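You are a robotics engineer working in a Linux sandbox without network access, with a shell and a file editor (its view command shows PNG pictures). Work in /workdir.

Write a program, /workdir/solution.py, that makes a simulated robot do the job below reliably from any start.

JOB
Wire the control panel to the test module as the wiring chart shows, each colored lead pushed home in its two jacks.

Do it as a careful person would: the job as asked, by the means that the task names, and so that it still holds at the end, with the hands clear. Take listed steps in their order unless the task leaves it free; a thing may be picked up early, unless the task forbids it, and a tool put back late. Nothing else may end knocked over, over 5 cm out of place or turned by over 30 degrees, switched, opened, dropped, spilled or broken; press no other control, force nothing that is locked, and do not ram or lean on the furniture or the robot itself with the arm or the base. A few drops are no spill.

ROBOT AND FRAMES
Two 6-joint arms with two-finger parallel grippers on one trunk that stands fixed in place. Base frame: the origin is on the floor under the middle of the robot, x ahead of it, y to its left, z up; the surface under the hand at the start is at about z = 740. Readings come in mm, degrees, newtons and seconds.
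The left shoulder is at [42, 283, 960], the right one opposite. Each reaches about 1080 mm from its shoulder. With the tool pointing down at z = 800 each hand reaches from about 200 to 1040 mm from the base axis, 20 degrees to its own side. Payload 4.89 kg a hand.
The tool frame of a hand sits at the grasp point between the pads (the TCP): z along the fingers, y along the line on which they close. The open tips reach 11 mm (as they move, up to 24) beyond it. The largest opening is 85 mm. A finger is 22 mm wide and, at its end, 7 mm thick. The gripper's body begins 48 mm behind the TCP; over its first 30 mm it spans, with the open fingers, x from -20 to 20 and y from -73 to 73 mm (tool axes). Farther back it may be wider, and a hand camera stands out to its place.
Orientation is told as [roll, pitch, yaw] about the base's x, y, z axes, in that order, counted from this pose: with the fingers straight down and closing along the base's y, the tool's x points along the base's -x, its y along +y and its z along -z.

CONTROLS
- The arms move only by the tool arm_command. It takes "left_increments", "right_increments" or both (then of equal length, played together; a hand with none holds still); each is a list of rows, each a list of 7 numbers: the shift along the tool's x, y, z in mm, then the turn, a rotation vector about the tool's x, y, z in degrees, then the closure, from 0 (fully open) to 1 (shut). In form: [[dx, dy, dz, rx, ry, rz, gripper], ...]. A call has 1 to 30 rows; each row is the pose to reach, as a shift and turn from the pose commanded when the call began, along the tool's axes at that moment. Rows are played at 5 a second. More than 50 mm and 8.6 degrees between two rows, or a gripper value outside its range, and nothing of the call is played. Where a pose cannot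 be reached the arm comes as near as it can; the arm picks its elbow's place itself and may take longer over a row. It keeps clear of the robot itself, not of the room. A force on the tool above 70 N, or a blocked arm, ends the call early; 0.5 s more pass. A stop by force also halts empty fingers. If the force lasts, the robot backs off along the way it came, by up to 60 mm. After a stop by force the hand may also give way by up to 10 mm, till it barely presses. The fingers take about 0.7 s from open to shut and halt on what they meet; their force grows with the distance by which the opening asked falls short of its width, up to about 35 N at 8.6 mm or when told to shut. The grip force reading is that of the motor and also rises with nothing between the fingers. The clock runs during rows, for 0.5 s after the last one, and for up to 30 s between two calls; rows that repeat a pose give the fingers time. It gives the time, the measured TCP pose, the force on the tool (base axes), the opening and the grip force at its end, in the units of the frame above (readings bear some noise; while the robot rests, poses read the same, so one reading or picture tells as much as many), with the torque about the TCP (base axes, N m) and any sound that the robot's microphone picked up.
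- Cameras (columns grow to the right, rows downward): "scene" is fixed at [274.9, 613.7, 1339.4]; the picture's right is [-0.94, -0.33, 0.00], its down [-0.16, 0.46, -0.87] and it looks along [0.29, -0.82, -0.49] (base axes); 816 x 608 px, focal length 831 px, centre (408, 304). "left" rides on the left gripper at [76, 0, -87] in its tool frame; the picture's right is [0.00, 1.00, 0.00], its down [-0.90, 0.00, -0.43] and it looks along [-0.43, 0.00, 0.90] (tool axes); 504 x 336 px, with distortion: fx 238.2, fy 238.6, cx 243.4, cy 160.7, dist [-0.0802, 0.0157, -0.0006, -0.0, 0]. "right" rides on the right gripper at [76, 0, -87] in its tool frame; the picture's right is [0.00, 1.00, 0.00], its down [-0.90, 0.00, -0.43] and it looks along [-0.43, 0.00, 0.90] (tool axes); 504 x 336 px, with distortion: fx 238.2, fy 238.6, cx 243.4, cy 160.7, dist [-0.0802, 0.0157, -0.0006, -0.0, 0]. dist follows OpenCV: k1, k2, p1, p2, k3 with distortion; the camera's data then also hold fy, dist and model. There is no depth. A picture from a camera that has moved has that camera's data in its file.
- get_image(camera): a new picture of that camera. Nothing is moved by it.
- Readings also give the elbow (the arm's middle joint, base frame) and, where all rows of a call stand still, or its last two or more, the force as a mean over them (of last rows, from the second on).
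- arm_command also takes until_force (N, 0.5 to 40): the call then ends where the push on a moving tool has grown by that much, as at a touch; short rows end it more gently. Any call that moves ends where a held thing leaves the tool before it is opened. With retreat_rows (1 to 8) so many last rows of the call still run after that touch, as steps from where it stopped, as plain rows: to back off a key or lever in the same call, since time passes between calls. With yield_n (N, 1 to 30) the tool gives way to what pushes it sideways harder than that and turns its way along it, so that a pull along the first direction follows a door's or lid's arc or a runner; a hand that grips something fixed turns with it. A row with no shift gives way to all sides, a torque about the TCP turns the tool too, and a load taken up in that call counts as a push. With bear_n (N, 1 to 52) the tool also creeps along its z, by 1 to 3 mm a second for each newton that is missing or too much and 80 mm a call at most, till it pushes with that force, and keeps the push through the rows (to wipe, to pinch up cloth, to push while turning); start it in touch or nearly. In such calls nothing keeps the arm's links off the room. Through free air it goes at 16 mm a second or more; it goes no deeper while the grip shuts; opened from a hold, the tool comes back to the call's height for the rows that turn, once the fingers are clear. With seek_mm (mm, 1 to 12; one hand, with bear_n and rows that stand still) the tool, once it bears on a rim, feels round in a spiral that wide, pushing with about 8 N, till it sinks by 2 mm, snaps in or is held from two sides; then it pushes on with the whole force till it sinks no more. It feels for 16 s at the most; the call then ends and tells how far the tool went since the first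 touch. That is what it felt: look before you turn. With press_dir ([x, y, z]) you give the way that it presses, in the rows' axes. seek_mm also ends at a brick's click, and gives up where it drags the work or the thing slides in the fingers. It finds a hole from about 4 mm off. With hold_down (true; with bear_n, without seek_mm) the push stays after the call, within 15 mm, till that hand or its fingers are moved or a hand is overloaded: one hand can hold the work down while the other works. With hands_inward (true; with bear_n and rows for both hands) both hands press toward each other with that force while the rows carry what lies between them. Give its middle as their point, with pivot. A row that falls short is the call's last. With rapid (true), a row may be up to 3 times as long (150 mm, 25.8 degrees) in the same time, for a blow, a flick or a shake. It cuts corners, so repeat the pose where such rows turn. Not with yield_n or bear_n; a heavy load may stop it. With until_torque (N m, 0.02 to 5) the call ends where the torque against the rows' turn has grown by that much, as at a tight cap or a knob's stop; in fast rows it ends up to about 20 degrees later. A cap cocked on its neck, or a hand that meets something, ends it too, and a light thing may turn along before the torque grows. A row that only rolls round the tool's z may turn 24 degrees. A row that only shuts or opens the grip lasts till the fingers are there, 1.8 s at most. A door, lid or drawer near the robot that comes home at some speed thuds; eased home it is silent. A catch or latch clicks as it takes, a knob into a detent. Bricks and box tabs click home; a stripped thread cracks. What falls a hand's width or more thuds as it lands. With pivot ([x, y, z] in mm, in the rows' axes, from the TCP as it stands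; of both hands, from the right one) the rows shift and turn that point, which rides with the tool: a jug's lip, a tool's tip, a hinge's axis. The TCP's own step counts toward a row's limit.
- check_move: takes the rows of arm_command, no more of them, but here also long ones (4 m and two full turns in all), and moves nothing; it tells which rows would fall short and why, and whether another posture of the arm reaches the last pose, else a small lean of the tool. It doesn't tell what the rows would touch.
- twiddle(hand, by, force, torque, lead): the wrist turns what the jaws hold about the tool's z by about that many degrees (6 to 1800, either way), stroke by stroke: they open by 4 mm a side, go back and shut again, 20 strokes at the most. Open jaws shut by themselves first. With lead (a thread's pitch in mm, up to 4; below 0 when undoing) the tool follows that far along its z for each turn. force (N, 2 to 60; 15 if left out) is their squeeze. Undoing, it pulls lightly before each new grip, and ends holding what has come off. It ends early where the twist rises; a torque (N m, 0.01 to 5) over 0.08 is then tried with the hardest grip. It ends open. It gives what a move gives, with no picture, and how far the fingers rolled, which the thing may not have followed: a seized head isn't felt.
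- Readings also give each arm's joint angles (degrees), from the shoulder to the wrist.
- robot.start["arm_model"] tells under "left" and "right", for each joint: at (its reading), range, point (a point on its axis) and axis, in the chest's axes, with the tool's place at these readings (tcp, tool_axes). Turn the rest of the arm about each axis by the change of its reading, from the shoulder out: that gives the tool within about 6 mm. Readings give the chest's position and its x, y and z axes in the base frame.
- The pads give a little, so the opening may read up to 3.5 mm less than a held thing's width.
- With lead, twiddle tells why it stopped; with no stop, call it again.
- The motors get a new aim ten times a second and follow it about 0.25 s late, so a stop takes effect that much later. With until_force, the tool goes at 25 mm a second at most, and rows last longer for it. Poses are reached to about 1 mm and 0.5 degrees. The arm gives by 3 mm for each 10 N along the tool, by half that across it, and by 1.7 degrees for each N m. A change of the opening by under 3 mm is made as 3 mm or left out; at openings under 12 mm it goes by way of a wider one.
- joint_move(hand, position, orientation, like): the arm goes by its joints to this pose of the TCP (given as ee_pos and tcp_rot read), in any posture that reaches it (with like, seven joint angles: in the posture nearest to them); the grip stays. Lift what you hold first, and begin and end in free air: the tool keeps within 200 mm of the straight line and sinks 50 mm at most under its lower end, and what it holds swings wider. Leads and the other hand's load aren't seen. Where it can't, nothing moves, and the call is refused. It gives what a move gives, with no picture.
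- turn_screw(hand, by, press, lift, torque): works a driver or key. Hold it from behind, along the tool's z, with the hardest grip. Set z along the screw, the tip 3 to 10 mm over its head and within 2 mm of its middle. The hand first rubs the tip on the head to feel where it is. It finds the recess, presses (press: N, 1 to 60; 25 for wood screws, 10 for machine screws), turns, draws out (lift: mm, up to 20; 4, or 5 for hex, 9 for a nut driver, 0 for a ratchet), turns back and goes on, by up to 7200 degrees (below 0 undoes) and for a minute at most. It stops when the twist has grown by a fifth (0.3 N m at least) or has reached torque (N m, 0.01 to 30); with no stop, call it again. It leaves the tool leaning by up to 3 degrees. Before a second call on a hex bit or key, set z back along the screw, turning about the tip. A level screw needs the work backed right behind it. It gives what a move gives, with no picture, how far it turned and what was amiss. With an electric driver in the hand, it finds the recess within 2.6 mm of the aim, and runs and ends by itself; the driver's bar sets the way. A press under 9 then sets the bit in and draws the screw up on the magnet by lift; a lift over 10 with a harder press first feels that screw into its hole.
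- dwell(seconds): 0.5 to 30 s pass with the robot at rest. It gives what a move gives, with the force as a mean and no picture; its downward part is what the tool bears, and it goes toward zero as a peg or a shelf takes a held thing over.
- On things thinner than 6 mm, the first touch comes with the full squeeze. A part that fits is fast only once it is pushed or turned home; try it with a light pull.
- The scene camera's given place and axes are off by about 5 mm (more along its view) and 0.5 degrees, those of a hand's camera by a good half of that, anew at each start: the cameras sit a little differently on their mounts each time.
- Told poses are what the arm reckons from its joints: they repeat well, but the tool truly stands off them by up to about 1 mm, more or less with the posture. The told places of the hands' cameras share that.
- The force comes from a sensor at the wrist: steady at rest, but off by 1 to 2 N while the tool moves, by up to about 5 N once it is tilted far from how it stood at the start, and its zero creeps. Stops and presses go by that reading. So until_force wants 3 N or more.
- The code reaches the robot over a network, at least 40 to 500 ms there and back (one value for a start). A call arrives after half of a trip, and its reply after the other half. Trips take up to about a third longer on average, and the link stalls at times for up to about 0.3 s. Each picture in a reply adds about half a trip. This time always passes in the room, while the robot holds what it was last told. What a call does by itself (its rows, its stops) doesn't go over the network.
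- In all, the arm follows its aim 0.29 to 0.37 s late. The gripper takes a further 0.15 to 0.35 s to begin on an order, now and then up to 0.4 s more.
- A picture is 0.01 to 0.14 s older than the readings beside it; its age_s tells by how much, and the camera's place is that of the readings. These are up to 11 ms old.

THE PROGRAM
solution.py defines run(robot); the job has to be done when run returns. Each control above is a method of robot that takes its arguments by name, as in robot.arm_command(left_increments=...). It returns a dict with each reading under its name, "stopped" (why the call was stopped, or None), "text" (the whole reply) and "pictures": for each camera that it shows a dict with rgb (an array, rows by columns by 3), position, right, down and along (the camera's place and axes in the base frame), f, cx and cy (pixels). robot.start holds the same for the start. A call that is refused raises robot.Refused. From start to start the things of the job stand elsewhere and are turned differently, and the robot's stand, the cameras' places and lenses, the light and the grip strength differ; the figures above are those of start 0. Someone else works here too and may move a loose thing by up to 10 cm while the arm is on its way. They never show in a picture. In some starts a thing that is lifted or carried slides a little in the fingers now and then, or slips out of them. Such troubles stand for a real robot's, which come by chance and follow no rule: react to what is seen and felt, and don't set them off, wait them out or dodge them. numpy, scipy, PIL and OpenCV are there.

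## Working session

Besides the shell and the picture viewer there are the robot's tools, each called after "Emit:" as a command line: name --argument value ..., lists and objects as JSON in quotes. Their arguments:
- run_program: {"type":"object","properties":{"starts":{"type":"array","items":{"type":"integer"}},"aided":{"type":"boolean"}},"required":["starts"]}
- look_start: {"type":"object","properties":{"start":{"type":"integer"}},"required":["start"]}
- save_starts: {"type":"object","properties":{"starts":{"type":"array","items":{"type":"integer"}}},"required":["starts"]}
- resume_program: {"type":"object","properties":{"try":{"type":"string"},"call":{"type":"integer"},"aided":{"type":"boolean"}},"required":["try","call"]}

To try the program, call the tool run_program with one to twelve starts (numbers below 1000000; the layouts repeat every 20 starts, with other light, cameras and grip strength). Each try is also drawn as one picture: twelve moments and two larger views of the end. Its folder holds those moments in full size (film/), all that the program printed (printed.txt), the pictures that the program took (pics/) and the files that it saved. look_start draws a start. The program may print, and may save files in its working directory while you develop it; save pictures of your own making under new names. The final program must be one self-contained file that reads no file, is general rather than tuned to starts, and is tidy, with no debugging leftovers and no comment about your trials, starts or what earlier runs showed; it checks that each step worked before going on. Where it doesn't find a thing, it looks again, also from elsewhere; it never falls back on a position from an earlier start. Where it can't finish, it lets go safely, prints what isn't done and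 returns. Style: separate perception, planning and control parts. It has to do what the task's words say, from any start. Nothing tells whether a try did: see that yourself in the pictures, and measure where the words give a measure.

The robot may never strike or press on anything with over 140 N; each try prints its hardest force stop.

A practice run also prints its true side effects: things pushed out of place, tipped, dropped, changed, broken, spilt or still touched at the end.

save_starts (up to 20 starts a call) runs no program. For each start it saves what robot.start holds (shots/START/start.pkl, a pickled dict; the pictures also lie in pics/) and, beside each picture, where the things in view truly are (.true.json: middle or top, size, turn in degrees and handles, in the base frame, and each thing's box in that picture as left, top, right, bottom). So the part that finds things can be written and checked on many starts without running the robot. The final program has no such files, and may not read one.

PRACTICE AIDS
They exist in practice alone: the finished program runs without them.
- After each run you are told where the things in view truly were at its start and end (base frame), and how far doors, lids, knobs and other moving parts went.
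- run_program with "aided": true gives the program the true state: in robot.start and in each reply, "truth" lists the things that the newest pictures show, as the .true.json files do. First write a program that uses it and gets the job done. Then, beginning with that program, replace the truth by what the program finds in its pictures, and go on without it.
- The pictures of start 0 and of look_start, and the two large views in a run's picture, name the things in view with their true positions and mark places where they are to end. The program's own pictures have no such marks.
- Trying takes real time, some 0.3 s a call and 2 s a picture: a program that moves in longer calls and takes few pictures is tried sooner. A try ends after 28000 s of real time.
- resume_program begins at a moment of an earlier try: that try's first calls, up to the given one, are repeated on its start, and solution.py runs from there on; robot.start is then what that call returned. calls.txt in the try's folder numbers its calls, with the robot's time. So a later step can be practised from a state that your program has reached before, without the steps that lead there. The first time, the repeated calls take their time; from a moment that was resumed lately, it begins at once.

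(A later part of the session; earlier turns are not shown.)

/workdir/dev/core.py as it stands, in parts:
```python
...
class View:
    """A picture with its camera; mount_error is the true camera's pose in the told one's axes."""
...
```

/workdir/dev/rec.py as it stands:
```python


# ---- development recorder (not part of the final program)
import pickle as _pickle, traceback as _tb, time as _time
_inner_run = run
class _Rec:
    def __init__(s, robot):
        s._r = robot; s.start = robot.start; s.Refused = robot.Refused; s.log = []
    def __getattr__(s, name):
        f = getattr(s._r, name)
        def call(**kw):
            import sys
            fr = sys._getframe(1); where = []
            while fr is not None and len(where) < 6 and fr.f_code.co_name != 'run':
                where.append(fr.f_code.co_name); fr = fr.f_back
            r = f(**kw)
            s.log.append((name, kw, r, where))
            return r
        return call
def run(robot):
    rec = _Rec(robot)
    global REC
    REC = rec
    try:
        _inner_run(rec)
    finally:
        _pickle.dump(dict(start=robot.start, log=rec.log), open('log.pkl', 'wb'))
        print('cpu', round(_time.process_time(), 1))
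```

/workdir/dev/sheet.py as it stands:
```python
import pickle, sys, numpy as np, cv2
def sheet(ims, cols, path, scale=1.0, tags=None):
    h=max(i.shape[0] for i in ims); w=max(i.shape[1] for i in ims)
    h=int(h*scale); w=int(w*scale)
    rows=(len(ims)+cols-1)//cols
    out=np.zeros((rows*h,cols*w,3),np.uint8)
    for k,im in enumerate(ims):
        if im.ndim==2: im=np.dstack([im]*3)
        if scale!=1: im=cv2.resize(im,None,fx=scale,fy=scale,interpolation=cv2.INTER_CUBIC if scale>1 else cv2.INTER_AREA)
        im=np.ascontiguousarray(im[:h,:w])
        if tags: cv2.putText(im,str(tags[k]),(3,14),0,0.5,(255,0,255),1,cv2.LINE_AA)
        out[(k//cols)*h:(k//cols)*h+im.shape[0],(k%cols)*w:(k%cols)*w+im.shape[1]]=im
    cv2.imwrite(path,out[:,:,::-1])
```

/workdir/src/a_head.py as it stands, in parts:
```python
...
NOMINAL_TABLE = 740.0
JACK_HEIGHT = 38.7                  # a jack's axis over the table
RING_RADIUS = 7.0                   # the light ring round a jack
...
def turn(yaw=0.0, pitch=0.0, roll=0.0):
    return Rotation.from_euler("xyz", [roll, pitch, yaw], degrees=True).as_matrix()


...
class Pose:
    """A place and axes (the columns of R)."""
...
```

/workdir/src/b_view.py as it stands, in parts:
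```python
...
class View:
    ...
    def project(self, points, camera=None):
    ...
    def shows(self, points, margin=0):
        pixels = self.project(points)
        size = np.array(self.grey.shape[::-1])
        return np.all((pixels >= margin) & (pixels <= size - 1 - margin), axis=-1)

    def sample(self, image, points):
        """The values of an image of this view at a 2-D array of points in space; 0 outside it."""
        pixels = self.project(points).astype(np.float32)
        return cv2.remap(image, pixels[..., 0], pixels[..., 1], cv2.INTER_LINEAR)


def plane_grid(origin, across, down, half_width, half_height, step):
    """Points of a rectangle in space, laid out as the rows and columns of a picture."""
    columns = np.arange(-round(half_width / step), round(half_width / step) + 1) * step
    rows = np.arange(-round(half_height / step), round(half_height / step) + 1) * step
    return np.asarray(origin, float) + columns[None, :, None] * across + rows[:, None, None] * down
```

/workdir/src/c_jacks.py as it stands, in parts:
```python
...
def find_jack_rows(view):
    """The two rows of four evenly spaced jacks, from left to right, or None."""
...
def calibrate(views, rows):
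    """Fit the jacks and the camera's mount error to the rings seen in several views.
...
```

Emit:
run_program --starts '[0,2,3,6,9,10,11,13,16,17,18,19]' --aided true

```text
start 0: the program ran to its end; ended at 44 s after 40 calls; force stops 0; side effects: none; picture: runs/005_start0/film.png
truly, at the start (base frame, mm): green lead middle [475.0, 45.0, 743.0]; green plug middle [589.0, 73.0, 746.0], turned -91.0 degrees; green plug middle [588.0, 15.0, 746.0], turned -91.0 degrees; red lead middle [422.0, -39.0, 744.0]; red plug middle [535.0, -14.0, 746.0], turned -93.0 degrees; red plug middle [532.0, -73.0, 747.0], turned -92.0 degrees; yellow lead middle [471.0, -102.0, 743.0]; yellow plug middle [581.0, -136.0, 746.0], turned -122.0 degrees; yellow plug middle [550.0, -186.0, 746.0], turned -122.0 degrees; blue lead middle [467.0, -275.0, 743.0]; blue plug middle [585.0, -275.0, 746.0], turned -104.0 degrees; blue plug middle [570.0, -331.0, 746.0], turned -104.0 degrees; stone abutment middle [650.0, 285.0, 770.0], turned -90.0 degrees; short stone pier middle [740.0, 275.0, 774.0], turned -90.0 degrees; track signal middle [585.0, 320.0, 781.0], turned 180.0 degrees; girder span middle [647.0, 380.0, 750.0], turned -90.0 degrees
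truly, at the end (base frame, mm): green lead middle [475.0, 45.0, 743.0]; green plug middle [589.0, 73.0, 746.0], turned -91.0 degrees; green plug middle [588.0, 15.0, 746.0], turned -91.0 degrees; red lead middle [422.0, -39.0, 744.0]; red plug middle [535.0, -14.0, 746.0], turned -93.0 degrees; red plug middle [532.0, -73.0, 747.0], turned -92.0 degrees; yellow lead middle [471.0, -102.0, 743.0]; yellow plug middle [581.0, -136.0, 746.0], turned -122.0 degrees; yellow plug middle [550.0, -186.0, 746.0], turned -122.0 degrees; blue lead middle [467.0, -275.0, 743.0]; blue plug middle [585.0, -275.0, 746.0], turned -104.0 degrees; blue plug middle [570.0, -331.0, 746.0], turned -104.0 degrees; new decoder middle [560.0, -455.0, 755.0], turned -90.0 degrees; antistatic pad middle [560.0, -455.0, 746.0], turned -90.0 degrees; scrap tray middle [455.0, -455.0, 751.0], turned -90.0 degrees; locomotive shell middle [580.0, -620.0, 819.0], turned -90.0 degrees
[[[ 651.    88.   778.7]
  [ 651.    40.   778.7]
  [ 649.5   -8.   778.7]
  [ 649.5  -56.   778.7]]

 [[ 649.5 -148.   778.7]
  [ 649.5 -196.   778.7]
  [ 649.5 -244.   778.7]
  [ 649.5 -292.   778.7]]]
[-2.83 -1.02 -3.32 -0.23 -0.05 -0.1 ]
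[[ 646.8   84.9  780. ]
 [ 646.6   36.8  780. ]
 [ 646.6  -11.3  780. ]
 [ 646.4  -59.3  780.1]
 [ 646.5 -151.2  779.8]
 [ 646.4 -199.5  779.9]
 [ 646.3 -247.5  779.9]
 [ 646.1 -295.7  779.9]]
cpu 1.5

start 2: the program ran to its end; ended at 54 s after 40 calls; force stops 0; side effects: none; picture: runs/005_start2/film.png
truly, at the start (base frame, mm): green lead middle [461.0, 189.0, 743.0]; green plug middle [574.0, 223.0, 746.0], turned -87.0 degrees; green plug middle [576.0, 165.0, 746.0], turned -87.0 degrees; red lead middle [515.0, 41.0, 744.0]; red plug middle [612.0, 109.0, 746.0], turned -68.0 degrees; red plug middle [627.0, 53.0, 746.0], turned -68.0 degrees; yellow lead middle [497.0, -28.0, 743.0]; yellow plug middle [601.0, 4.0, 746.0], turned -90.0 degrees; yellow plug middle [616.0, -44.0, 746.0], turned -88.0 degrees; blue lead middle [527.0, -99.0, 743.0]; blue plug middle [643.0, -83.0, 746.0], turned -96.0 degrees; blue plug middle [637.0, -141.0, 746.0], turned -96.0 degrees; new decoder middle [610.0, -305.0, 755.0], turned -90.0 degrees; antistatic pad middle [610.0, -305.0, 746.0], turned -90.0 degrees; stone abutment middle [700.0, 435.0, 770.0], turned -90.0 degrees; track signal middle [635.0, 470.0, 781.0], turned 180.0 degrees
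truly, at the end (base frame, mm): green lead middle [461.0, 189.0, 743.0]; green plug middle [574.0, 223.0, 746.0], turned -87.0 degrees; green plug middle [576.0, 165.0, 746.0], turned -87.0 degrees; red lead middle [515.0, 41.0, 744.0]; red plug middle [612.0, 109.0, 746.0], turned -68.0 degrees; red plug middle [627.0, 53.0, 746.0], turned -68.0 degrees; yellow lead middle [497.0, -28.0, 743.0]; yellow plug middle [601.0, 4.0, 746.0], turned -90.0 degrees; yellow plug middle [616.0, -44.0, 746.0], turned -88.0 degrees; blue lead middle [527.0, -99.0, 743.0]; blue plug middle [643.0, -83.0, 746.0], turned -96.0 degrees; blue plug middle [637.0, -141.0, 746.0], turned -96.0 degrees; new decoder middle [610.0, -305.0, 755.0], turned -90.0 degrees; antistatic pad middle [610.0, -305.0, 746.0], turned -90.0 degrees; scrap tray middle [505.0, -305.0, 751.0], turned -90.0 degrees; locomotive shell middle [630.0, -470.0, 819.0], turned -90.0 degrees
[[[ 693.   229.   778.7]
  [ 693.   182.   778.7]
  [ 691.5  133.   778.7]
  [ 691.5   86.   778.7]]

 [[ 691.5   -5.   778.7]
  [ 690.   -53.   778.7]
  [ 690.  -100.   778.7]
  [ 690.  -148.   778.7]]]
[ 1.32  3.29  1.1  -0.03  0.33 -0.22]
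[[ 695.9  234.2  779.8]
 [ 695.8  186.2  779.9]
 [ 695.8  138.3  779.9]
 [ 695.7   90.3  779.9]
 [ 695.8   -1.5  779.8]
 [ 695.8  -49.7  779.8]
 [ 695.7  -97.6  779.9]
 [ 695.7 -145.8  779.8]]
cpu 1.4

start 3: the program ran to its end; ended at 43 s after 40 calls; force stops 0; side effects: none; picture: runs/005_start3/film.png
truly, at the start (base frame, mm): green lead middle [445.0, 245.0, 742.0]; green plug middle [559.0, 216.0, 746.0], turned -119.0 degrees; green plug middle [531.0, 165.0, 746.0], turned -119.0 degrees; red lead middle [491.0, 55.0, 743.0]; red plug middle [592.0, 111.0, 746.0], turned -76.0 degrees; red plug middle [607.0, 55.0, 746.0], turned -76.0 degrees; yellow lead middle [369.0, -54.0, 742.0]; yellow plug middle [470.0, 2.0, 746.0], turned -76.0 degrees; yellow plug middle [484.0, -55.0, 746.0], turned -76.0 degrees; blue lead middle [378.0, -237.0, 742.0]; blue plug middle [450.0, -145.0, 746.0], turned -52.0 degrees; blue plug middle [485.0, -191.0, 746.0], turned -52.0 degrees; new decoder middle [560.0, -355.0, 755.0], turned -90.0 degrees; antistatic pad middle [560.0, -355.0, 746.0], turned -90.0 degrees; wiring chart middle [869.0, -3.0, 885.0], turned -90.0 degrees; locomotive shell middle [580.0, -520.0, 819.0], turned -90.0 degrees
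truly, at the end (base frame, mm): green lead middle [445.0, 245.0, 742.0]; green plug middle [559.0, 216.0, 746.0], turned -119.0 degrees; green plug middle [531.0, 165.0, 746.0], turned -119.0 degrees; red lead middle [491.0, 55.0, 743.0]; red plug middle [592.0, 111.0, 746.0], turned -76.0 degrees; red plug middle [607.0, 55.0, 746.0], turned -76.0 degrees; yellow lead middle [369.0, -54.0, 742.0]; yellow plug middle [470.0, 2.0, 746.0], turned -76.0 degrees; yellow plug middle [484.0, -55.0, 746.0], turned -76.0 degrees; blue lead middle [378.0, -237.0, 742.0]; blue plug middle [450.0, -145.0, 746.0], turned -52.0 degrees; blue plug middle [485.0, -191.0, 746.0], turned -52.0 degrees; scrap tray middle [455.0, -355.0, 751.0], turned -90.0 degrees; new decoder middle [560.0, -355.0, 755.0], turned -90.0 degrees; antistatic pad middle [560.0, -355.0, 746.0], turned -90.0 degrees; locomotive shell middle [580.0, -520.0, 819.0], turned -90.0 degrees
[[[ 642.   179.   778.7]
  [ 642.   132.   778.7]
  [ 642.    84.   778.7]
  [ 642.    37.   778.7]]

 [[ 643.5  -54.   778.7]
  [ 643.5 -101.   778.7]
  [ 643.5 -149.   778.7]
  [ 645.  -198.   778.7]]]
[ 0.66  1.45 -1.86 -0.09  0.13  0.26]
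[[ 645.2  183.6  779.3]
 [ 645.1  135.5  779.4]
 [ 645.    87.6  779.5]
 [ 645.1   39.6  779.4]
 [ 645.2  -52.2  779.3]
 [ 644.8 -100.5  779.6]
 [ 644.7 -148.3  779.6]
 [ 644.8 -196.4  779.6]]
cpu 1.4

start 6: the program ran to its end; ended at 48 s after 40 calls; force stops 0; side effects: none; picture: runs/005_start6/film.png
truly, at the start (base frame, mm): green lead middle [483.0, 188.0, 743.0]; green plug middle [581.0, 254.0, 746.0], turned -70.0 degrees; green plug middle [600.0, 199.0, 746.0], turned -70.0 degrees; red lead middle [538.0, 79.0, 744.0]; red plug middle [642.0, 119.0, 746.0], turned -83.0 degrees; red plug middle [649.0, 61.0, 746.0], turned -83.0 degrees; yellow lead middle [456.0, 87.0, 743.0]; yellow plug middle [568.0, 111.0, 746.0], turned -92.0 degrees; yellow plug middle [566.0, 53.0, 746.0], turned -92.0 degrees; blue lead middle [418.0, -117.0, 742.0]; blue plug middle [534.0, -102.0, 746.0], turned -97.0 degrees; blue plug middle [527.0, -159.0, 746.0], turned -97.0 degrees; new decoder middle [610.0, -305.0, 755.0], turned -90.0 degrees; antistatic pad middle [610.0, -305.0, 746.0], turned -90.0 degrees; scrap tray middle [505.0, -305.0, 751.0], turned -90.0 degrees; locomotive shell middle [630.0, -470.0, 819.0], turned -90.0 degrees
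truly, at the end (base frame, mm): green lead middle [483.0, 188.0, 743.0]; green plug middle [581.0, 254.0, 746.0], turned -70.0 degrees; green plug middle [600.0, 199.0, 746.0], turned -70.0 degrees; red lead middle [538.0, 79.0, 744.0]; red plug middle [642.0, 119.0, 746.0], turned -83.0 degrees; red plug middle [649.0, 61.0, 746.0], turned -83.0 degrees; yellow lead middle [456.0, 87.0, 743.0]; yellow plug middle [568.0, 111.0, 746.0], turned -92.0 degrees; yellow plug middle [566.0, 53.0, 746.0], turned -92.0 degrees; blue lead middle [418.0, -117.0, 742.0]; blue plug middle [534.0, -102.0, 746.0], turned -97.0 degrees; blue plug middle [527.0, -159.0, 746.0], turned -97.0 degrees; scrap tray middle [505.0, -305.0, 751.0], turned -90.0 degrees; new decoder middle [610.0, -305.0, 755.0], turned -90.0 degrees; antistatic pad middle [610.0, -305.0, 746.0], turned -90.0 degrees; locomotive shell middle [630.0, -470.0, 819.0], turned -90.0 degrees
[[[ 703.5  244.   778.7]
  [ 703.5  194.   778.7]
  [ 703.5  144.   778.7]
  [ 702.    94.   778.7]]

 [[ 702.    -1.   778.7]
  [ 702.   -50.   778.7]
  [ 702.   -99.   778.7]
  [ 703.5 -149.   778.7]]]
[ 1.57 -1.35  3.42  0.3  -0.18 -0.05]
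[[ 6.944e+02  2.353e+02  7.798e+02]
 [ 6.944e+02  1.870e+02  7.798e+02]
 [ 6.945e+02  1.388e+02  7.798e+02]
 [ 6.934e+02  9.090e+01  7.810e+02]
 [ 6.943e+02 -6.000e-01  7.798e+02]
 [ 6.943e+02 -4.900e+01  7.799e+02]
 [ 6.944e+02 -9.700e+01  7.798e+02]
 [ 6.946e+02 -1.453e+02  7.796e+02]]
cpu 1.5

start 9: the program ran to its end; ended at 49 s after 40 calls; force stops 0; side effects: none; picture: runs/005_start9/film.png
truly, at the start (base frame, mm): green lead middle [533.0, 256.0, 743.0]; green plug middle [650.0, 259.0, 746.0], turned -103.0 degrees; green plug middle [637.0, 202.0, 746.0], turned -103.0 degrees; red lead middle [500.0, 86.0, 743.0]; red plug middle [591.0, 153.0, 746.0], turned -67.0 degrees; red plug middle [616.0, 100.0, 746.0], turned -73.0 degrees; yellow lead middle [520.0, 48.0, 744.0]; yellow plug middle [626.0, 6.0, 746.0], turned -129.0 degrees; yellow plug middle [593.0, -44.0, 746.0], turned -124.0 degrees; blue lead middle [418.0, -177.0, 742.0]; blue plug middle [487.0, -83.0, 746.0], turned -51.0 degrees; blue plug middle [524.0, -127.0, 746.0], turned -51.0 degrees; scrap tray middle [505.0, -305.0, 751.0], turned -90.0 degrees; new decoder middle [610.0, -305.0, 755.0], turned -90.0 degrees; stone abutment middle [700.0, 435.0, 770.0], turned -90.0 degrees; track signal middle [635.0, 470.0, 781.0], turned 180.0 degrees
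truly, at the end (base frame, mm): green lead middle [533.0, 256.0, 743.0]; green plug middle [650.0, 259.0, 746.0], turned -103.0 degrees; green plug middle [637.0, 202.0, 746.0], turned -103.0 degrees; red lead middle [500.0, 86.0, 743.0]; red plug middle [591.0, 153.0, 746.0], turned -67.0 degrees; red plug middle [616.0, 100.0, 746.0], turned -73.0 degrees; yellow lead middle [520.0, 48.0, 744.0]; yellow plug middle [626.0, 6.0, 746.0], turned -129.0 degrees; yellow plug middle [593.0, -44.0, 746.0], turned -124.0 degrees; blue lead middle [418.0, -177.0, 742.0]; blue plug middle [487.0, -83.0, 746.0], turned -51.0 degrees; blue plug middle [524.0, -127.0, 746.0], turned -51.0 degrees; scrap tray middle [505.0, -305.0, 751.0], turned -90.0 degrees; new decoder middle [610.0, -305.0, 755.0], turned -90.0 degrees; antistatic pad middle [610.0, -305.0, 746.0], turned -90.0 degrees; track signal middle [635.0, 470.0, 781.0], turned 180.0 degrees
[[[ 693.   234.   778.7]
  [ 693.   186.   778.7]
  [ 693.   138.   778.7]
  [ 691.5   90.   778.7]]

 [[ 693.    -1.   778.7]
  [ 693.   -49.   778.7]
  [ 693.   -96.   778.7]
  [ 693.  -144.   778.7]]]
[-1.91  1.67 -1.88 -0.08  0.13 -0.02]
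[[ 694.1  234.2  780.2]
 [ 694.1  186.2  780.2]
 [ 694.1  138.3  780.2]
 [ 694.2   90.3  780.1]
 [ 694.1   -1.5  780.2]
 [ 694.1  -49.7  780.2]
 [ 694.   -97.6  780.3]
 [ 693.7 -145.7  780.5]]
cpu 1.4

start 10: the program ran to its end; ended at 56 s after 40 calls; force stops 0; side effects: none; picture: runs/005_start10/film.png
truly, at the start (base frame, mm): green lead middle [472.0, 58.0, 743.0]; green plug middle [577.0, 110.0, 746.0], turned -78.0 degrees; green plug middle [589.0, 53.0, 746.0], turned -78.0 degrees; red lead middle [534.0, -16.0, 743.0]; red plug middle [649.0, -7.0, 746.0], turned -100.0 degrees; red plug middle [639.0, -64.0, 746.0], turned -100.0 degrees; yellow lead middle [539.0, -187.0, 743.0]; yellow plug middle [651.0, -168.0, 746.0], turned -91.0 degrees; yellow plug middle [650.0, -226.0, 746.0], turned -91.0 degrees; blue lead middle [416.0, -226.0, 742.0]; blue plug middle [533.0, -229.0, 746.0], turned -106.0 degrees; blue plug middle [518.0, -285.0, 746.0], turned -106.0 degrees; new decoder middle [610.0, -455.0, 755.0], turned -90.0 degrees; antistatic pad middle [610.0, -455.0, 746.0], turned -90.0 degrees; track signal middle [635.0, 320.0, 781.0], turned 180.0 degrees; stone abutment middle [700.0, 285.0, 770.0], turned -90.0 degrees
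truly, at the end (base frame, mm): green lead middle [472.0, 58.0, 743.0]; green plug middle [577.0, 110.0, 746.0], turned -78.0 degrees; green plug middle [589.0, 53.0, 746.0], turned -78.0 degrees; red lead middle [534.0, -16.0, 743.0]; red plug middle [649.0, -7.0, 746.0], turned -100.0 degrees; red plug middle [639.0, -64.0, 746.0], turned -100.0 degrees; yellow lead middle [539.0, -187.0, 743.0]; yellow plug middle [651.0, -168.0, 746.0], turned -91.0 degrees; yellow plug middle [650.0, -226.0, 746.0], turned -91.0 degrees; blue lead middle [416.0, -226.0, 742.0]; blue plug middle [533.0, -229.0, 746.0], turned -106.0 degrees; blue plug middle [518.0, -285.0, 746.0], turned -106.0 degrees; scrap tray middle [505.0, -455.0, 751.0], turned -90.0 degrees; new decoder middle [610.0, -455.0, 755.0], turned -90.0 degrees; antistatic pad middle [610.0, -455.0, 746.0], turned -90.0 degrees; locomotive shell middle [630.0, -620.0, 819.0], turned -90.0 degrees
[[[ 694.5   82.   778.7]
  [ 696.    33.   778.7]
  [ 696.   -15.   778.7]
  [ 696.   -64.   778.7]]

 [[ 696.  -157.   778.7]
  [ 697.5 -207.   778.7]
  [ 697.5 -256.   778.7]
  [ 697.5 -306.   778.7]]]
[0.77 0.83 3.46 0.23 0.3  0.29]
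[[ 694.3   84.3  780.2]
 [ 694.2   36.4  780.2]
 [ 694.2  -11.7  780.1]
 [ 694.1  -59.6  780.1]
 [ 694.1 -151.5  780. ]
 [ 694.  -199.7  780.1]
 [ 693.8 -247.6  780.2]
 [ 693.7 -295.5  780.2]]
cpu 1.5

start 11: the program ran to its end; ended at 53 s after 40 calls; force stops 0; side effects: none; picture: runs/005_start11/film.png
truly, at the start (base frame, mm): green lead middle [431.0, 184.0, 744.0]; green plug middle [530.0, 253.0, 746.0], turned -70.0 degrees; green plug middle [544.0, 197.0, 746.0], turned -71.0 degrees; red lead middle [411.0, 107.0, 744.0]; red plug middle [519.0, 133.0, 746.0], turned -90.0 degrees; red plug middle [525.0, 78.0, 746.0], turned -92.0 degrees; yellow lead middle [470.0, 43.0, 743.0]; yellow plug middle [589.0, 48.0, 746.0], turned -112.0 degrees; yellow plug middle [567.0, -6.0, 746.0], turned -112.0 degrees; blue lead middle [421.0, -89.0, 743.0]; blue plug middle [538.0, -100.0, 746.0], turned -110.0 degrees; blue plug middle [518.0, -155.0, 746.0], turned -110.0 degrees; new decoder middle [560.0, -305.0, 755.0], turned -90.0 degrees; stone abutment middle [650.0, 435.0, 770.0], turned -90.0 degrees; antistatic pad middle [560.0, -305.0, 746.0], turned -90.0 degrees; track signal middle [585.0, 470.0, 781.0], turned 180.0 degrees
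truly, at the end (base frame, mm): green lead middle [431.0, 184.0, 744.0]; green plug middle [530.0, 253.0, 746.0], turned -70.0 degrees; green plug middle [544.0, 197.0, 746.0], turned -71.0 degrees; red lead middle [411.0, 107.0, 744.0]; red plug middle [519.0, 133.0, 746.0], turned -90.0 degrees; red plug middle [525.0, 78.0, 746.0], turned -92.0 degrees; yellow lead middle [470.0, 43.0, 743.0]; yellow plug middle [589.0, 48.0, 746.0], turned -112.0 degrees; yellow plug middle [567.0, -6.0, 746.0], turned -112.0 degrees; blue lead middle [421.0, -89.0, 743.0]; blue plug middle [538.0, -100.0, 746.0], turned -110.0 degrees; blue plug middle [518.0, -155.0, 746.0], turned -110.0 degrees; new decoder middle [560.0, -305.0, 755.0], turned -90.0 degrees; antistatic pad middle [560.0, -305.0, 746.0], turned -90.0 degrees; scrap tray middle [455.0, -305.0, 751.0], turned -90.0 degrees; locomotive shell middle [580.0, -470.0, 819.0], turned -90.0 degrees
[[[ 646.5  233.   778.7]
  [ 646.5  185.   778.7]
  [ 646.5  136.   778.7]
  [ 646.5   88.   778.7]]

 [[ 646.5   -5.   778.7]
  [ 646.5  -53.   778.7]
  [ 646.5 -102.   778.7]
  [ 648.  -151.   778.7]]]
[ 3.29  0.42  0.84  0.19 -0.02  0.14]
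[[ 645.2  234.5  779.8]
 [ 645.   186.4  779.8]
 [ 645.   138.4  779.8]
 [ 644.9   90.5  779.8]
 [ 644.9   -1.4  779.7]
 [ 644.8  -49.6  779.6]
 [ 644.7  -97.5  779.6]
 [ 644.6 -145.6  779.7]]
cpu 1.3

start 13: the program ran to its end; ended at 47 s after 40 calls; force stops 0; side effects: none; picture: runs/005_start13/film.png
truly, at the start (base frame, mm): green lead middle [497.0, 97.0, 744.0]; green plug middle [601.0, 157.0, 746.0], turned -72.0 degrees; green plug middle [610.0, 106.0, 746.0], turned -72.0 degrees; red lead middle [534.0, 34.0, 744.0]; red plug middle [647.0, 59.0, 746.0], turned -86.0 degrees; red plug middle [644.0, 3.0, 746.0], turned -92.0 degrees; yellow lead middle [535.0, -86.0, 743.0]; yellow plug middle [646.0, -54.0, 746.0], turned -89.0 degrees; yellow plug middle [647.0, -112.0, 746.0], turned -89.0 degrees; blue lead middle [502.0, -172.0, 743.0]; blue plug middle [619.0, -178.0, 746.0], turned -107.0 degrees; blue plug middle [602.0, -233.0, 746.0], turned -107.0 degrees; new decoder middle [610.0, -405.0, 755.0], turned -90.0 degrees; antistatic pad middle [610.0, -405.0, 746.0], turned -90.0 degrees; locomotive shell middle [630.0, -570.0, 819.0], turned -90.0 degrees; scrap tray middle [505.0, -405.0, 751.0], turned -90.0 degrees
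truly, at the end (base frame, mm): green lead middle [497.0, 97.0, 744.0]; green plug middle [601.0, 157.0, 746.0], turned -72.0 degrees; green plug middle [610.0, 106.0, 746.0], turned -72.0 degrees; red lead middle [534.0, 34.0, 744.0]; red plug middle [647.0, 59.0, 746.0], turned -86.0 degrees; red plug middle [644.0, 3.0, 746.0], turned -92.0 degrees; yellow lead middle [535.0, -86.0, 743.0]; yellow plug middle [646.0, -54.0, 746.0], turned -89.0 degrees; yellow plug middle [647.0, -112.0, 746.0], turned -89.0 degrees; blue lead middle [502.0, -172.0, 743.0]; blue plug middle [619.0, -178.0, 746.0], turned -107.0 degrees; blue plug middle [602.0, -233.0, 746.0], turned -107.0 degrees; new decoder middle [610.0, -405.0, 755.0], turned -90.0 degrees; antistatic pad middle [610.0, -405.0, 746.0], turned -90.0 degrees; scrap tray middle [505.0, -405.0, 751.0], turned -90.0 degrees; locomotive shell middle [630.0, -570.0, 819.0], turned -90.0 degrees
[[[ 697.5  133.   778.7]
  [ 697.5   85.   778.7]
  [ 696.    36.   778.7]
  [ 696.   -12.   778.7]]

 [[ 696.  -105.   778.7]
  [ 696.  -153.   778.7]
  [ 694.5 -201.   778.7]
  [ 694.5 -249.   778.7]]]
[ 0.18  1.02  1.29  0.28  0.25 -0.1 ]
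[[ 694.6  134.4  779.5]
 [ 694.5   86.4  779.6]
 [ 694.5   38.4  779.6]
 [ 694.6   -9.6  779.5]
 [ 694.5 -101.4  779.4]
 [ 694.3 -149.7  779.6]
 [ 694.2 -197.5  779.5]
 [ 694.3 -245.7  779.4]]
cpu 1.4

start 16: the program ran to its end; ended at 49 s after 40 calls; force stops 0; side effects: none; picture: runs/005_start16/film.png
truly, at the start (base frame, mm): green lead middle [429.0, 238.0, 742.0]; green plug middle [544.0, 212.0, 746.0], turned -117.0 degrees; green plug middle [518.0, 161.0, 746.0], turned -117.0 degrees; red lead middle [449.0, 61.0, 743.0]; red plug middle [564.0, 62.0, 746.0], turned -104.0 degrees; red plug middle [550.0, 6.0, 746.0], turned -104.0 degrees; yellow lead middle [423.0, -125.0, 743.0]; yellow plug middle [515.0, -55.0, 746.0], turned -67.0 degrees; yellow plug middle [537.0, -109.0, 746.0], turned -67.0 degrees; blue lead middle [503.0, -286.0, 751.0]; blue plug middle [599.0, -223.0, 746.0], turned -71.0 degrees; blue plug middle [618.0, -278.0, 746.0], turned -71.0 degrees; new decoder middle [560.0, -355.0, 755.0], turned -90.0 degrees; locomotive shell middle [580.0, -520.0, 819.0], turned -90.0 degrees; antistatic pad middle [560.0, -355.0, 746.0], turned -90.0 degrees; track signal middle [585.0, 420.0, 781.0], turned 180.0 degrees
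truly, at the end (base frame, mm): green lead middle [429.0, 238.0, 742.0]; green plug middle [544.0, 212.0, 746.0], turned -117.0 degrees; green plug middle [518.0, 161.0, 746.0], turned -117.0 degrees; red lead middle [449.0, 61.0, 743.0]; red plug middle [564.0, 62.0, 746.0], turned -104.0 degrees; red plug middle [550.0, 6.0, 746.0], turned -104.0 degrees; yellow lead middle [423.0, -125.0, 743.0]; yellow plug middle [515.0, -55.0, 746.0], turned -67.0 degrees; yellow plug middle [537.0, -109.0, 746.0], turned -67.0 degrees; blue lead middle [503.0, -286.0, 751.0]; blue plug middle [599.0, -223.0, 746.0], turned -71.0 degrees; blue plug middle [618.0, -278.0, 746.0], turned -71.0 degrees; new decoder middle [560.0, -355.0, 755.0], turned -90.0 degrees; antistatic pad middle [560.0, -355.0, 746.0], turned -90.0 degrees; scrap tray middle [455.0, -355.0, 751.0], turned -90.0 degrees; locomotive shell middle [580.0, -520.0, 819.0], turned -90.0 degrees
[[[ 649.5  185.   778.7]
  [ 649.5  137.   778.7]
  [ 649.5   88.   778.7]
  [ 649.5   40.   778.7]]

 [[ 649.5  -53.   778.7]
  [ 651.  -102.   778.7]
  [ 651.  -151.   778.7]
  [ 651.  -199.   778.7]]]
[ 0.83 -1.39 -1.02 -0.04  0.05  0.09]
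[[ 645.4  184.9  780.2]
 [ 645.3  136.8  780.3]
 [ 645.3   88.8  780.3]
 [ 645.3   40.9  780.2]
 [ 645.5  -50.9  780.2]
 [ 645.6  -99.1  780.2]
 [ 645.6 -147.   780.3]
 [ 645.7 -195.2  780.1]]
cpu 1.3

start 17: the program ran to its end; ended at 49 s after 40 calls; force stops 0; side effects: none; picture: runs/005_start17/film.png
truly, at the start (base frame, mm): green lead middle [448.0, 155.0, 743.0]; green plug middle [563.0, 177.0, 746.0], turned -93.0 degrees; green plug middle [559.0, 119.0, 746.0], turned -93.0 degrees; red lead middle [445.0, 65.0, 743.0]; red plug middle [559.0, 84.0, 746.0], turned -95.0 degrees; red plug middle [553.0, 26.0, 746.0], turned -95.0 degrees; yellow lead middle [467.0, -154.0, 743.0]; yellow plug middle [543.0, -68.0, 746.0], turned -56.0 degrees; yellow plug middle [576.0, -116.0, 746.0], turned -56.0 degrees; blue lead middle [418.0, -218.0, 744.0]; blue plug middle [533.0, -194.0, 747.0], turned -92.0 degrees; blue plug middle [531.0, -252.0, 746.0], turned -92.0 degrees; track signal middle [585.0, 420.0, 781.0], turned 180.0 degrees; stone abutment middle [650.0, 385.0, 770.0], turned -90.0 degrees; short stone pier middle [740.0, 375.0, 774.0], turned -90.0 degrees; girder span middle [647.0, 480.0, 750.0], turned -90.0 degrees
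truly, at the end (base frame, mm): green lead middle [448.0, 155.0, 743.0]; green plug middle [563.0, 177.0, 746.0], turned -93.0 degrees; green plug middle [559.0, 119.0, 746.0], turned -93.0 degrees; red lead middle [445.0, 65.0, 743.0]; red plug middle [559.0, 84.0, 746.0], turned -95.0 degrees; red plug middle [553.0, 26.0, 746.0], turned -95.0 degrees; yellow lead middle [467.0, -154.0, 743.0]; yellow plug middle [543.0, -68.0, 746.0], turned -56.0 degrees; yellow plug middle [576.0, -116.0, 746.0], turned -56.0 degrees; blue lead middle [418.0, -218.0, 744.0]; blue plug middle [533.0, -194.0, 747.0], turned -92.0 degrees; blue plug middle [531.0, -252.0, 746.0], turned -92.0 degrees; new decoder middle [560.0, -355.0, 755.0], turned -90.0 degrees; antistatic pad middle [560.0, -355.0, 746.0], turned -90.0 degrees; scrap tray middle [455.0, -355.0, 751.0], turned -90.0 degrees; locomotive shell middle [580.0, -520.0, 819.0], turned -90.0 degrees
[[[ 649.5  187.   778.7]
  [ 649.5  139.   778.7]
  [ 649.5   91.   778.7]
  [ 649.5   43.   778.7]]

 [[ 649.5  -49.   778.7]
  [ 649.5  -97.   778.7]
  [ 649.5 -145.   778.7]
  [ 648.  -192.   778.7]]]
[-1.33  0.08 -3.78  0.09 -0.08 -0.1 ]
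[[ 645.5  185.3  780.1]
 [ 645.5  137.3  780. ]
 [ 645.4   89.2  780.1]
 [ 645.3   41.2  780.1]
 [ 645.2  -50.6  780.2]
 [ 645.3  -98.7  780.1]
 [ 645.1 -146.6  780.2]
 [ 645.1 -194.7  780.1]]
cpu 1.4

start 18: the program ran to its end; ended at 53 s after 40 calls; force stops 0; side effects: none; picture: runs/005_start18/film.png
truly, at the start (base frame, mm): green lead middle [454.0, 269.0, 743.0]; green plug middle [571.0, 276.0, 746.0], turned -101.0 degrees; green plug middle [560.0, 219.0, 746.0], turned -101.0 degrees; red lead middle [479.0, 87.0, 743.0]; red plug middle [556.0, 171.0, 746.0], turned -55.0 degrees; red plug middle [590.0, 123.0, 746.0], turned -55.0 degrees; yellow lead middle [398.0, -42.0, 743.0]; yellow plug middle [479.0, 41.0, 746.0], turned -59.0 degrees; yellow plug middle [509.0, -8.0, 746.0], turned -59.0 degrees; blue lead middle [419.0, -185.0, 743.0]; blue plug middle [528.0, -141.0, 746.0], turned -82.0 degrees; blue plug middle [536.0, -198.0, 746.0], turned -82.0 degrees; new decoder middle [560.0, -305.0, 755.0], turned -90.0 degrees; stone abutment middle [650.0, 435.0, 770.0], turned -90.0 degrees; antistatic pad middle [560.0, -305.0, 746.0], turned -90.0 degrees; track signal middle [585.0, 470.0, 781.0], turned 180.0 degrees
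truly, at the end (base frame, mm): green lead middle [454.0, 269.0, 743.0]; green plug middle [571.0, 276.0, 746.0], turned -101.0 degrees; green plug middle [560.0, 219.0, 746.0], turned -101.0 degrees; red lead middle [479.0, 87.0, 743.0]; red plug middle [556.0, 171.0, 746.0], turned -55.0 degrees; red plug middle [590.0, 123.0, 746.0], turned -55.0 degrees; yellow lead middle [398.0, -42.0, 743.0]; yellow plug middle [479.0, 41.0, 746.0], turned -59.0 degrees; yellow plug middle [509.0, -8.0, 746.0], turned -59.0 degrees; blue lead middle [419.0, -185.0, 743.0]; blue plug middle [528.0, -141.0, 746.0], turned -82.0 degrees; blue plug middle [536.0, -198.0, 746.0], turned -82.0 degrees; new decoder middle [560.0, -305.0, 755.0], turned -90.0 degrees; antistatic pad middle [560.0, -305.0, 746.0], turned -90.0 degrees; scrap tray middle [455.0, -305.0, 751.0], turned -90.0 degrees; locomotive shell middle [580.0, -470.0, 819.0], turned -90.0 degrees
[[[ 649.5  240.   778.7]
  [ 649.5  192.   778.7]
  [ 649.5  144.   778.7]
  [ 649.5   95.   778.7]]

 [[ 649.5    3.   778.7]
  [ 649.5  -45.   778.7]
  [ 649.5  -93.   778.7]
  [ 649.5 -142.   778.7]]]
[-2.94 -0.71 -2.87  0.08 -0.09  0.07]
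[[ 6.453e+02  2.356e+02  7.801e+02]
 [ 6.453e+02  1.875e+02  7.801e+02]
 [ 6.453e+02  1.394e+02  7.800e+02]
 [ 6.451e+02  9.150e+01  7.801e+02]
 [ 6.452e+02 -4.000e-01  7.800e+02]
 [ 6.453e+02 -4.860e+01  7.799e+02]
 [ 6.452e+02 -9.650e+01  7.800e+02]
 [ 6.455e+02 -1.447e+02  7.797e+02]]
cpu 1.5

start 19: the program ran to its end; ended at 58 s after 40 calls; force stops 0; side effects: none; picture: runs/005_start19/film.png
truly, at the start (base frame, mm): green lead middle [479.0, 174.0, 743.0]; green plug middle [591.0, 207.0, 746.0], turned -88.0 degrees; green plug middle [594.0, 150.0, 746.0], turned -88.0 degrees; red lead middle [459.0, 56.0, 743.0]; red plug middle [573.0, 74.0, 746.0], turned -95.0 degrees; red plug middle [568.0, 16.0, 746.0], turned -95.0 degrees; yellow lead middle [494.0, -86.0, 743.0]; yellow plug middle [606.0, -59.0, 746.0], turned -91.0 degrees; yellow plug middle [605.0, -117.0, 746.0], turned -91.0 degrees; blue lead middle [420.0, -257.0, 743.0]; blue plug middle [513.0, -185.0, 746.0], turned -67.0 degrees; blue plug middle [536.0, -239.0, 746.0], turned -67.0 degrees; new decoder middle [560.0, -355.0, 755.0], turned -90.0 degrees; stone abutment middle [650.0, 385.0, 770.0], turned -90.0 degrees; track signal middle [585.0, 420.0, 781.0], turned 180.0 degrees; antistatic pad middle [560.0, -355.0, 746.0], turned -90.0 degrees
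truly, at the end (base frame, mm): green lead middle [479.0, 174.0, 743.0]; green plug middle [591.0, 207.0, 746.0], turned -88.0 degrees; green plug middle [594.0, 150.0, 746.0], turned -88.0 degrees; red lead middle [459.0, 56.0, 743.0]; red plug middle [573.0, 74.0, 746.0], turned -95.0 degrees; red plug middle [568.0, 16.0, 746.0], turned -95.0 degrees; yellow lead middle [494.0, -86.0, 743.0]; yellow plug middle [606.0, -59.0, 746.0], turned -91.0 degrees; yellow plug middle [605.0, -117.0, 746.0], turned -91.0 degrees; blue lead middle [420.0, -257.0, 743.0]; blue plug middle [513.0, -185.0, 746.0], turned -67.0 degrees; blue plug middle [536.0, -239.0, 746.0], turned -67.0 degrees; new decoder middle [560.0, -355.0, 755.0], turned -90.0 degrees; antistatic pad middle [560.0, -355.0, 746.0], turned -90.0 degrees; scrap tray middle [455.0, -355.0, 751.0], turned -90.0 degrees; locomotive shell middle [580.0, -520.0, 819.0], turned -90.0 degrees
[[[ 652.5  188.   778.7]
  [ 652.5  139.   778.7]
  [ 651.    90.   778.7]
  [ 651.    41.   778.7]]

 [[ 649.5  -53.   778.7]
  [ 648.  -101.   778.7]
  [ 648.  -150.   778.7]
  [ 648.  -198.   778.7]]]
[ 1.65 -1.82  0.61  0.08 -0.07 -0.44]
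[[ 645.8  185.3  779.9]
 [ 645.7  137.3  780. ]
 [ 645.6   89.3  780.1]
 [ 645.7   41.3  779.9]
 [ 645.3  -50.5  780.2]
 [ 645.3  -98.6  780.2]
 [ 645.2 -146.4  780.3]
 [ 645.2 -194.5  780.3]]
cpu 1.6
```

```bash
cd /workdir
cat > dev/data.py <<'EOF'
import pickle, glob, os, sys, numpy as np
sys.path.insert(0,'/workdir/dev')
os.system('cd /workdir; cat src/*.py > dev/core.py')
from core import *
from sheet import sheet
def load(path):
    d=pickle.load(open(path+'/log.pkl','rb'))
    pics=[(r['pictures'][kw['camera']],r.get('truth'),w) for n,kw,r,w in d['log'] if n=='get_image']
    return d,pics
def survey(path):
    d,pics=load(path)
    rows=find_jack_rows(View(pics[0][0]))
    jacks,err=calibrate([View(p[0]) for p in pics[1:7]],rows)
    return pics,jacks,err
EOF
python3 -c "
import sys; sys.path.insert(0,'dev')
from data import *
ims=[]
for s in (6,18):
    d,p=load(f'runs/005_start{s}')
    ims+=[p[k][0]['rgb'] for k in (2,7,8,10,11,12)]
sheet(ims,3,'dev/z.png')
"
```

```text
(no output)
```

View /workdir/dev/z.png

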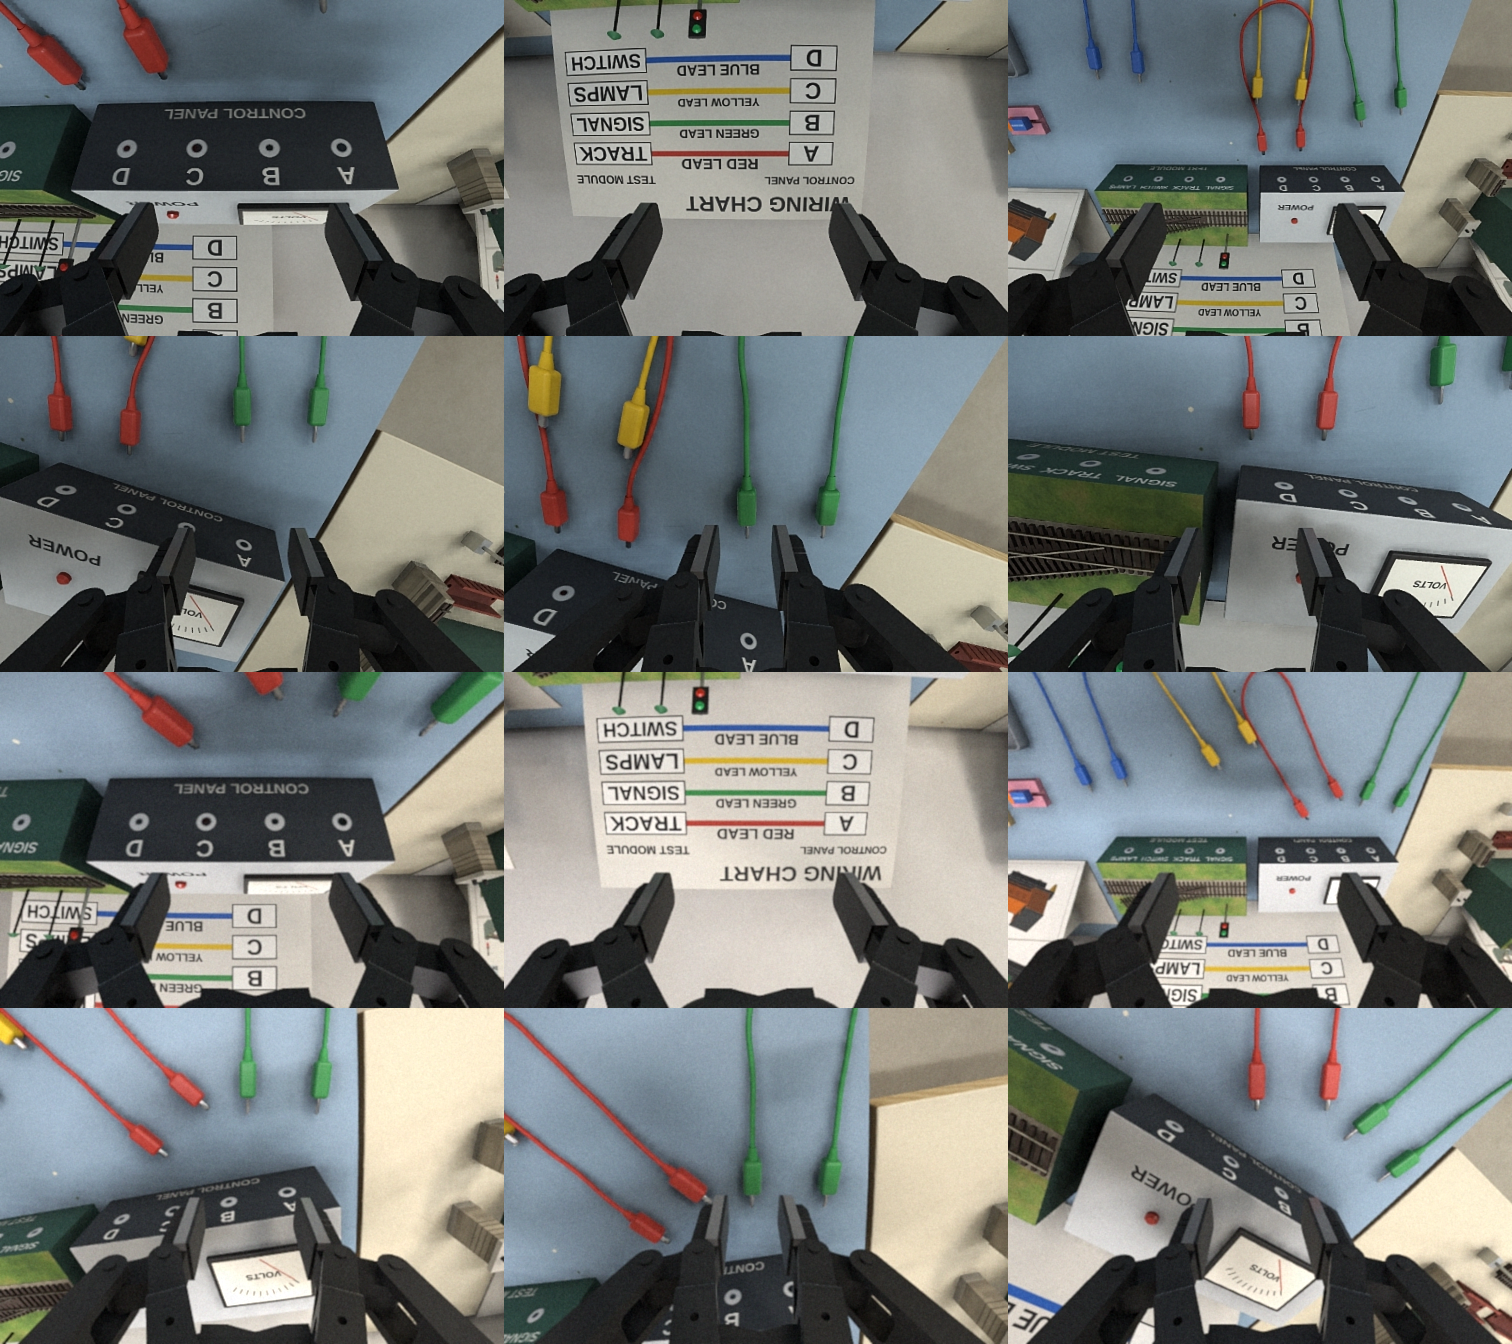

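```bash
cd /workdir; sed -i 's/^JACK_HEIGHT = 38.7 /JACK_HEIGHT = 40.0 /' src/a_head.py; cat > dev/t_col.py <<'EOF'
from data import *
canvas=np.full((900,900,3),30,np.uint8)
def lc(rgb):
    l=np.log(rgb+4); return np.stack([l[...,0]-l[...,1],l[...,2]-l[...,1]],-1)
for path in sorted(glob.glob('/workdir/runs/005_*')):
    pics,jacks,err=survey(path)
    c=np.mean([j.p for j in jacks],0)
    out=[];ref=None
    for pic,truth,_ in pics[8:]:
        v=View(pic,err); rgb=cv2.GaussianBlur(v.rgb,(0,0),0.8)
        g=plane_grid([c[0]-110,c[1],740],np.array([0,1.,0]),np.array([1.,0,0]),200,90,4)
        ok=v.shows(g)&(v.project(g)[...,1]<190)
        T=v.sample(rgb,g)[ok]; t=np.median(lc(T),0); out.append(t)
        if ref is None: ref=t; br=np.median(T,0)
        for q in (lc(T)-ref)[::20]: cv2.circle(canvas,(int(450+q[0]*220),int(450+q[1]*220)),0,(150,150,150),-1)
        for th in truth:
            if th['name'].endswith('plug'):
                P=Pose(np.array(th['centre']),turn(th['yaw']+90))
                g=plane_grid(P.p,P.R[:,0],P.R[:,1],9,4,2)
                if v.shows(g).all() and v.project(g)[...,1].max()<190:
                    col=dict(r=(255,0,0),g=(0,255,0),b=(60,100,255),y=(255,255,0))[th['name'][0]]
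                    for q in (lc(v.sample(rgb,g))-ref).reshape(-1,2)[::3]: cv2.circle(canvas,(int(450+q[0]*220),int(450+q[1]*220)),0,col,-1)
    print(path[-7:],br.round(),ref.round(2),np.std(out,0).round(3))
for k in np.arange(-2,2.1,0.5):
    cv2.line(canvas,(int(450+k*220),0),(int(450+k*220),900),(70,70,70));cv2.line(canvas,(0,int(450+k*220)),(900,int(450+k*220)),(70,70,70))
cv2.imwrite('/workdir/dev/z.png',canvas[...,::-1])
EOF
cd dev; python3 t_col.py
```

```text
_start0 [ 99. 120. 138.] [-0.19  0.14] [0.002 0.004]
start10 [ 93. 108. 119.] [-0.16  0.1 ] [0.008 0.011]
start11 [124. 129. 131.] [-0.06  0.03] [0.001 0.006]
start13 [134. 155. 168.] [-0.15  0.09] [0.005 0.001]
start16 [131. 157. 180.] [-0.18  0.14] [0.002 0.006]
start17 [133. 146. 152.] [-0.11  0.07] [0.004 0.005]
start18 [138. 153. 166.] [-0.12  0.09] [0.003 0.003]
start19 [104. 118. 127.] [-0.14  0.1 ] [0.003 0.002]
_start2 [133. 153. 163.] [-0.14  0.06] [0.002 0.006]
_start3 [ 99. 113. 120.] [-0.14  0.07] [0.003 0.004]
_start6 [102. 119. 131.] [-0.16  0.1 ] [0.003 0.005]
_start9 [127. 145. 157.] [-0.14  0.09] [0.003 0.005]
```

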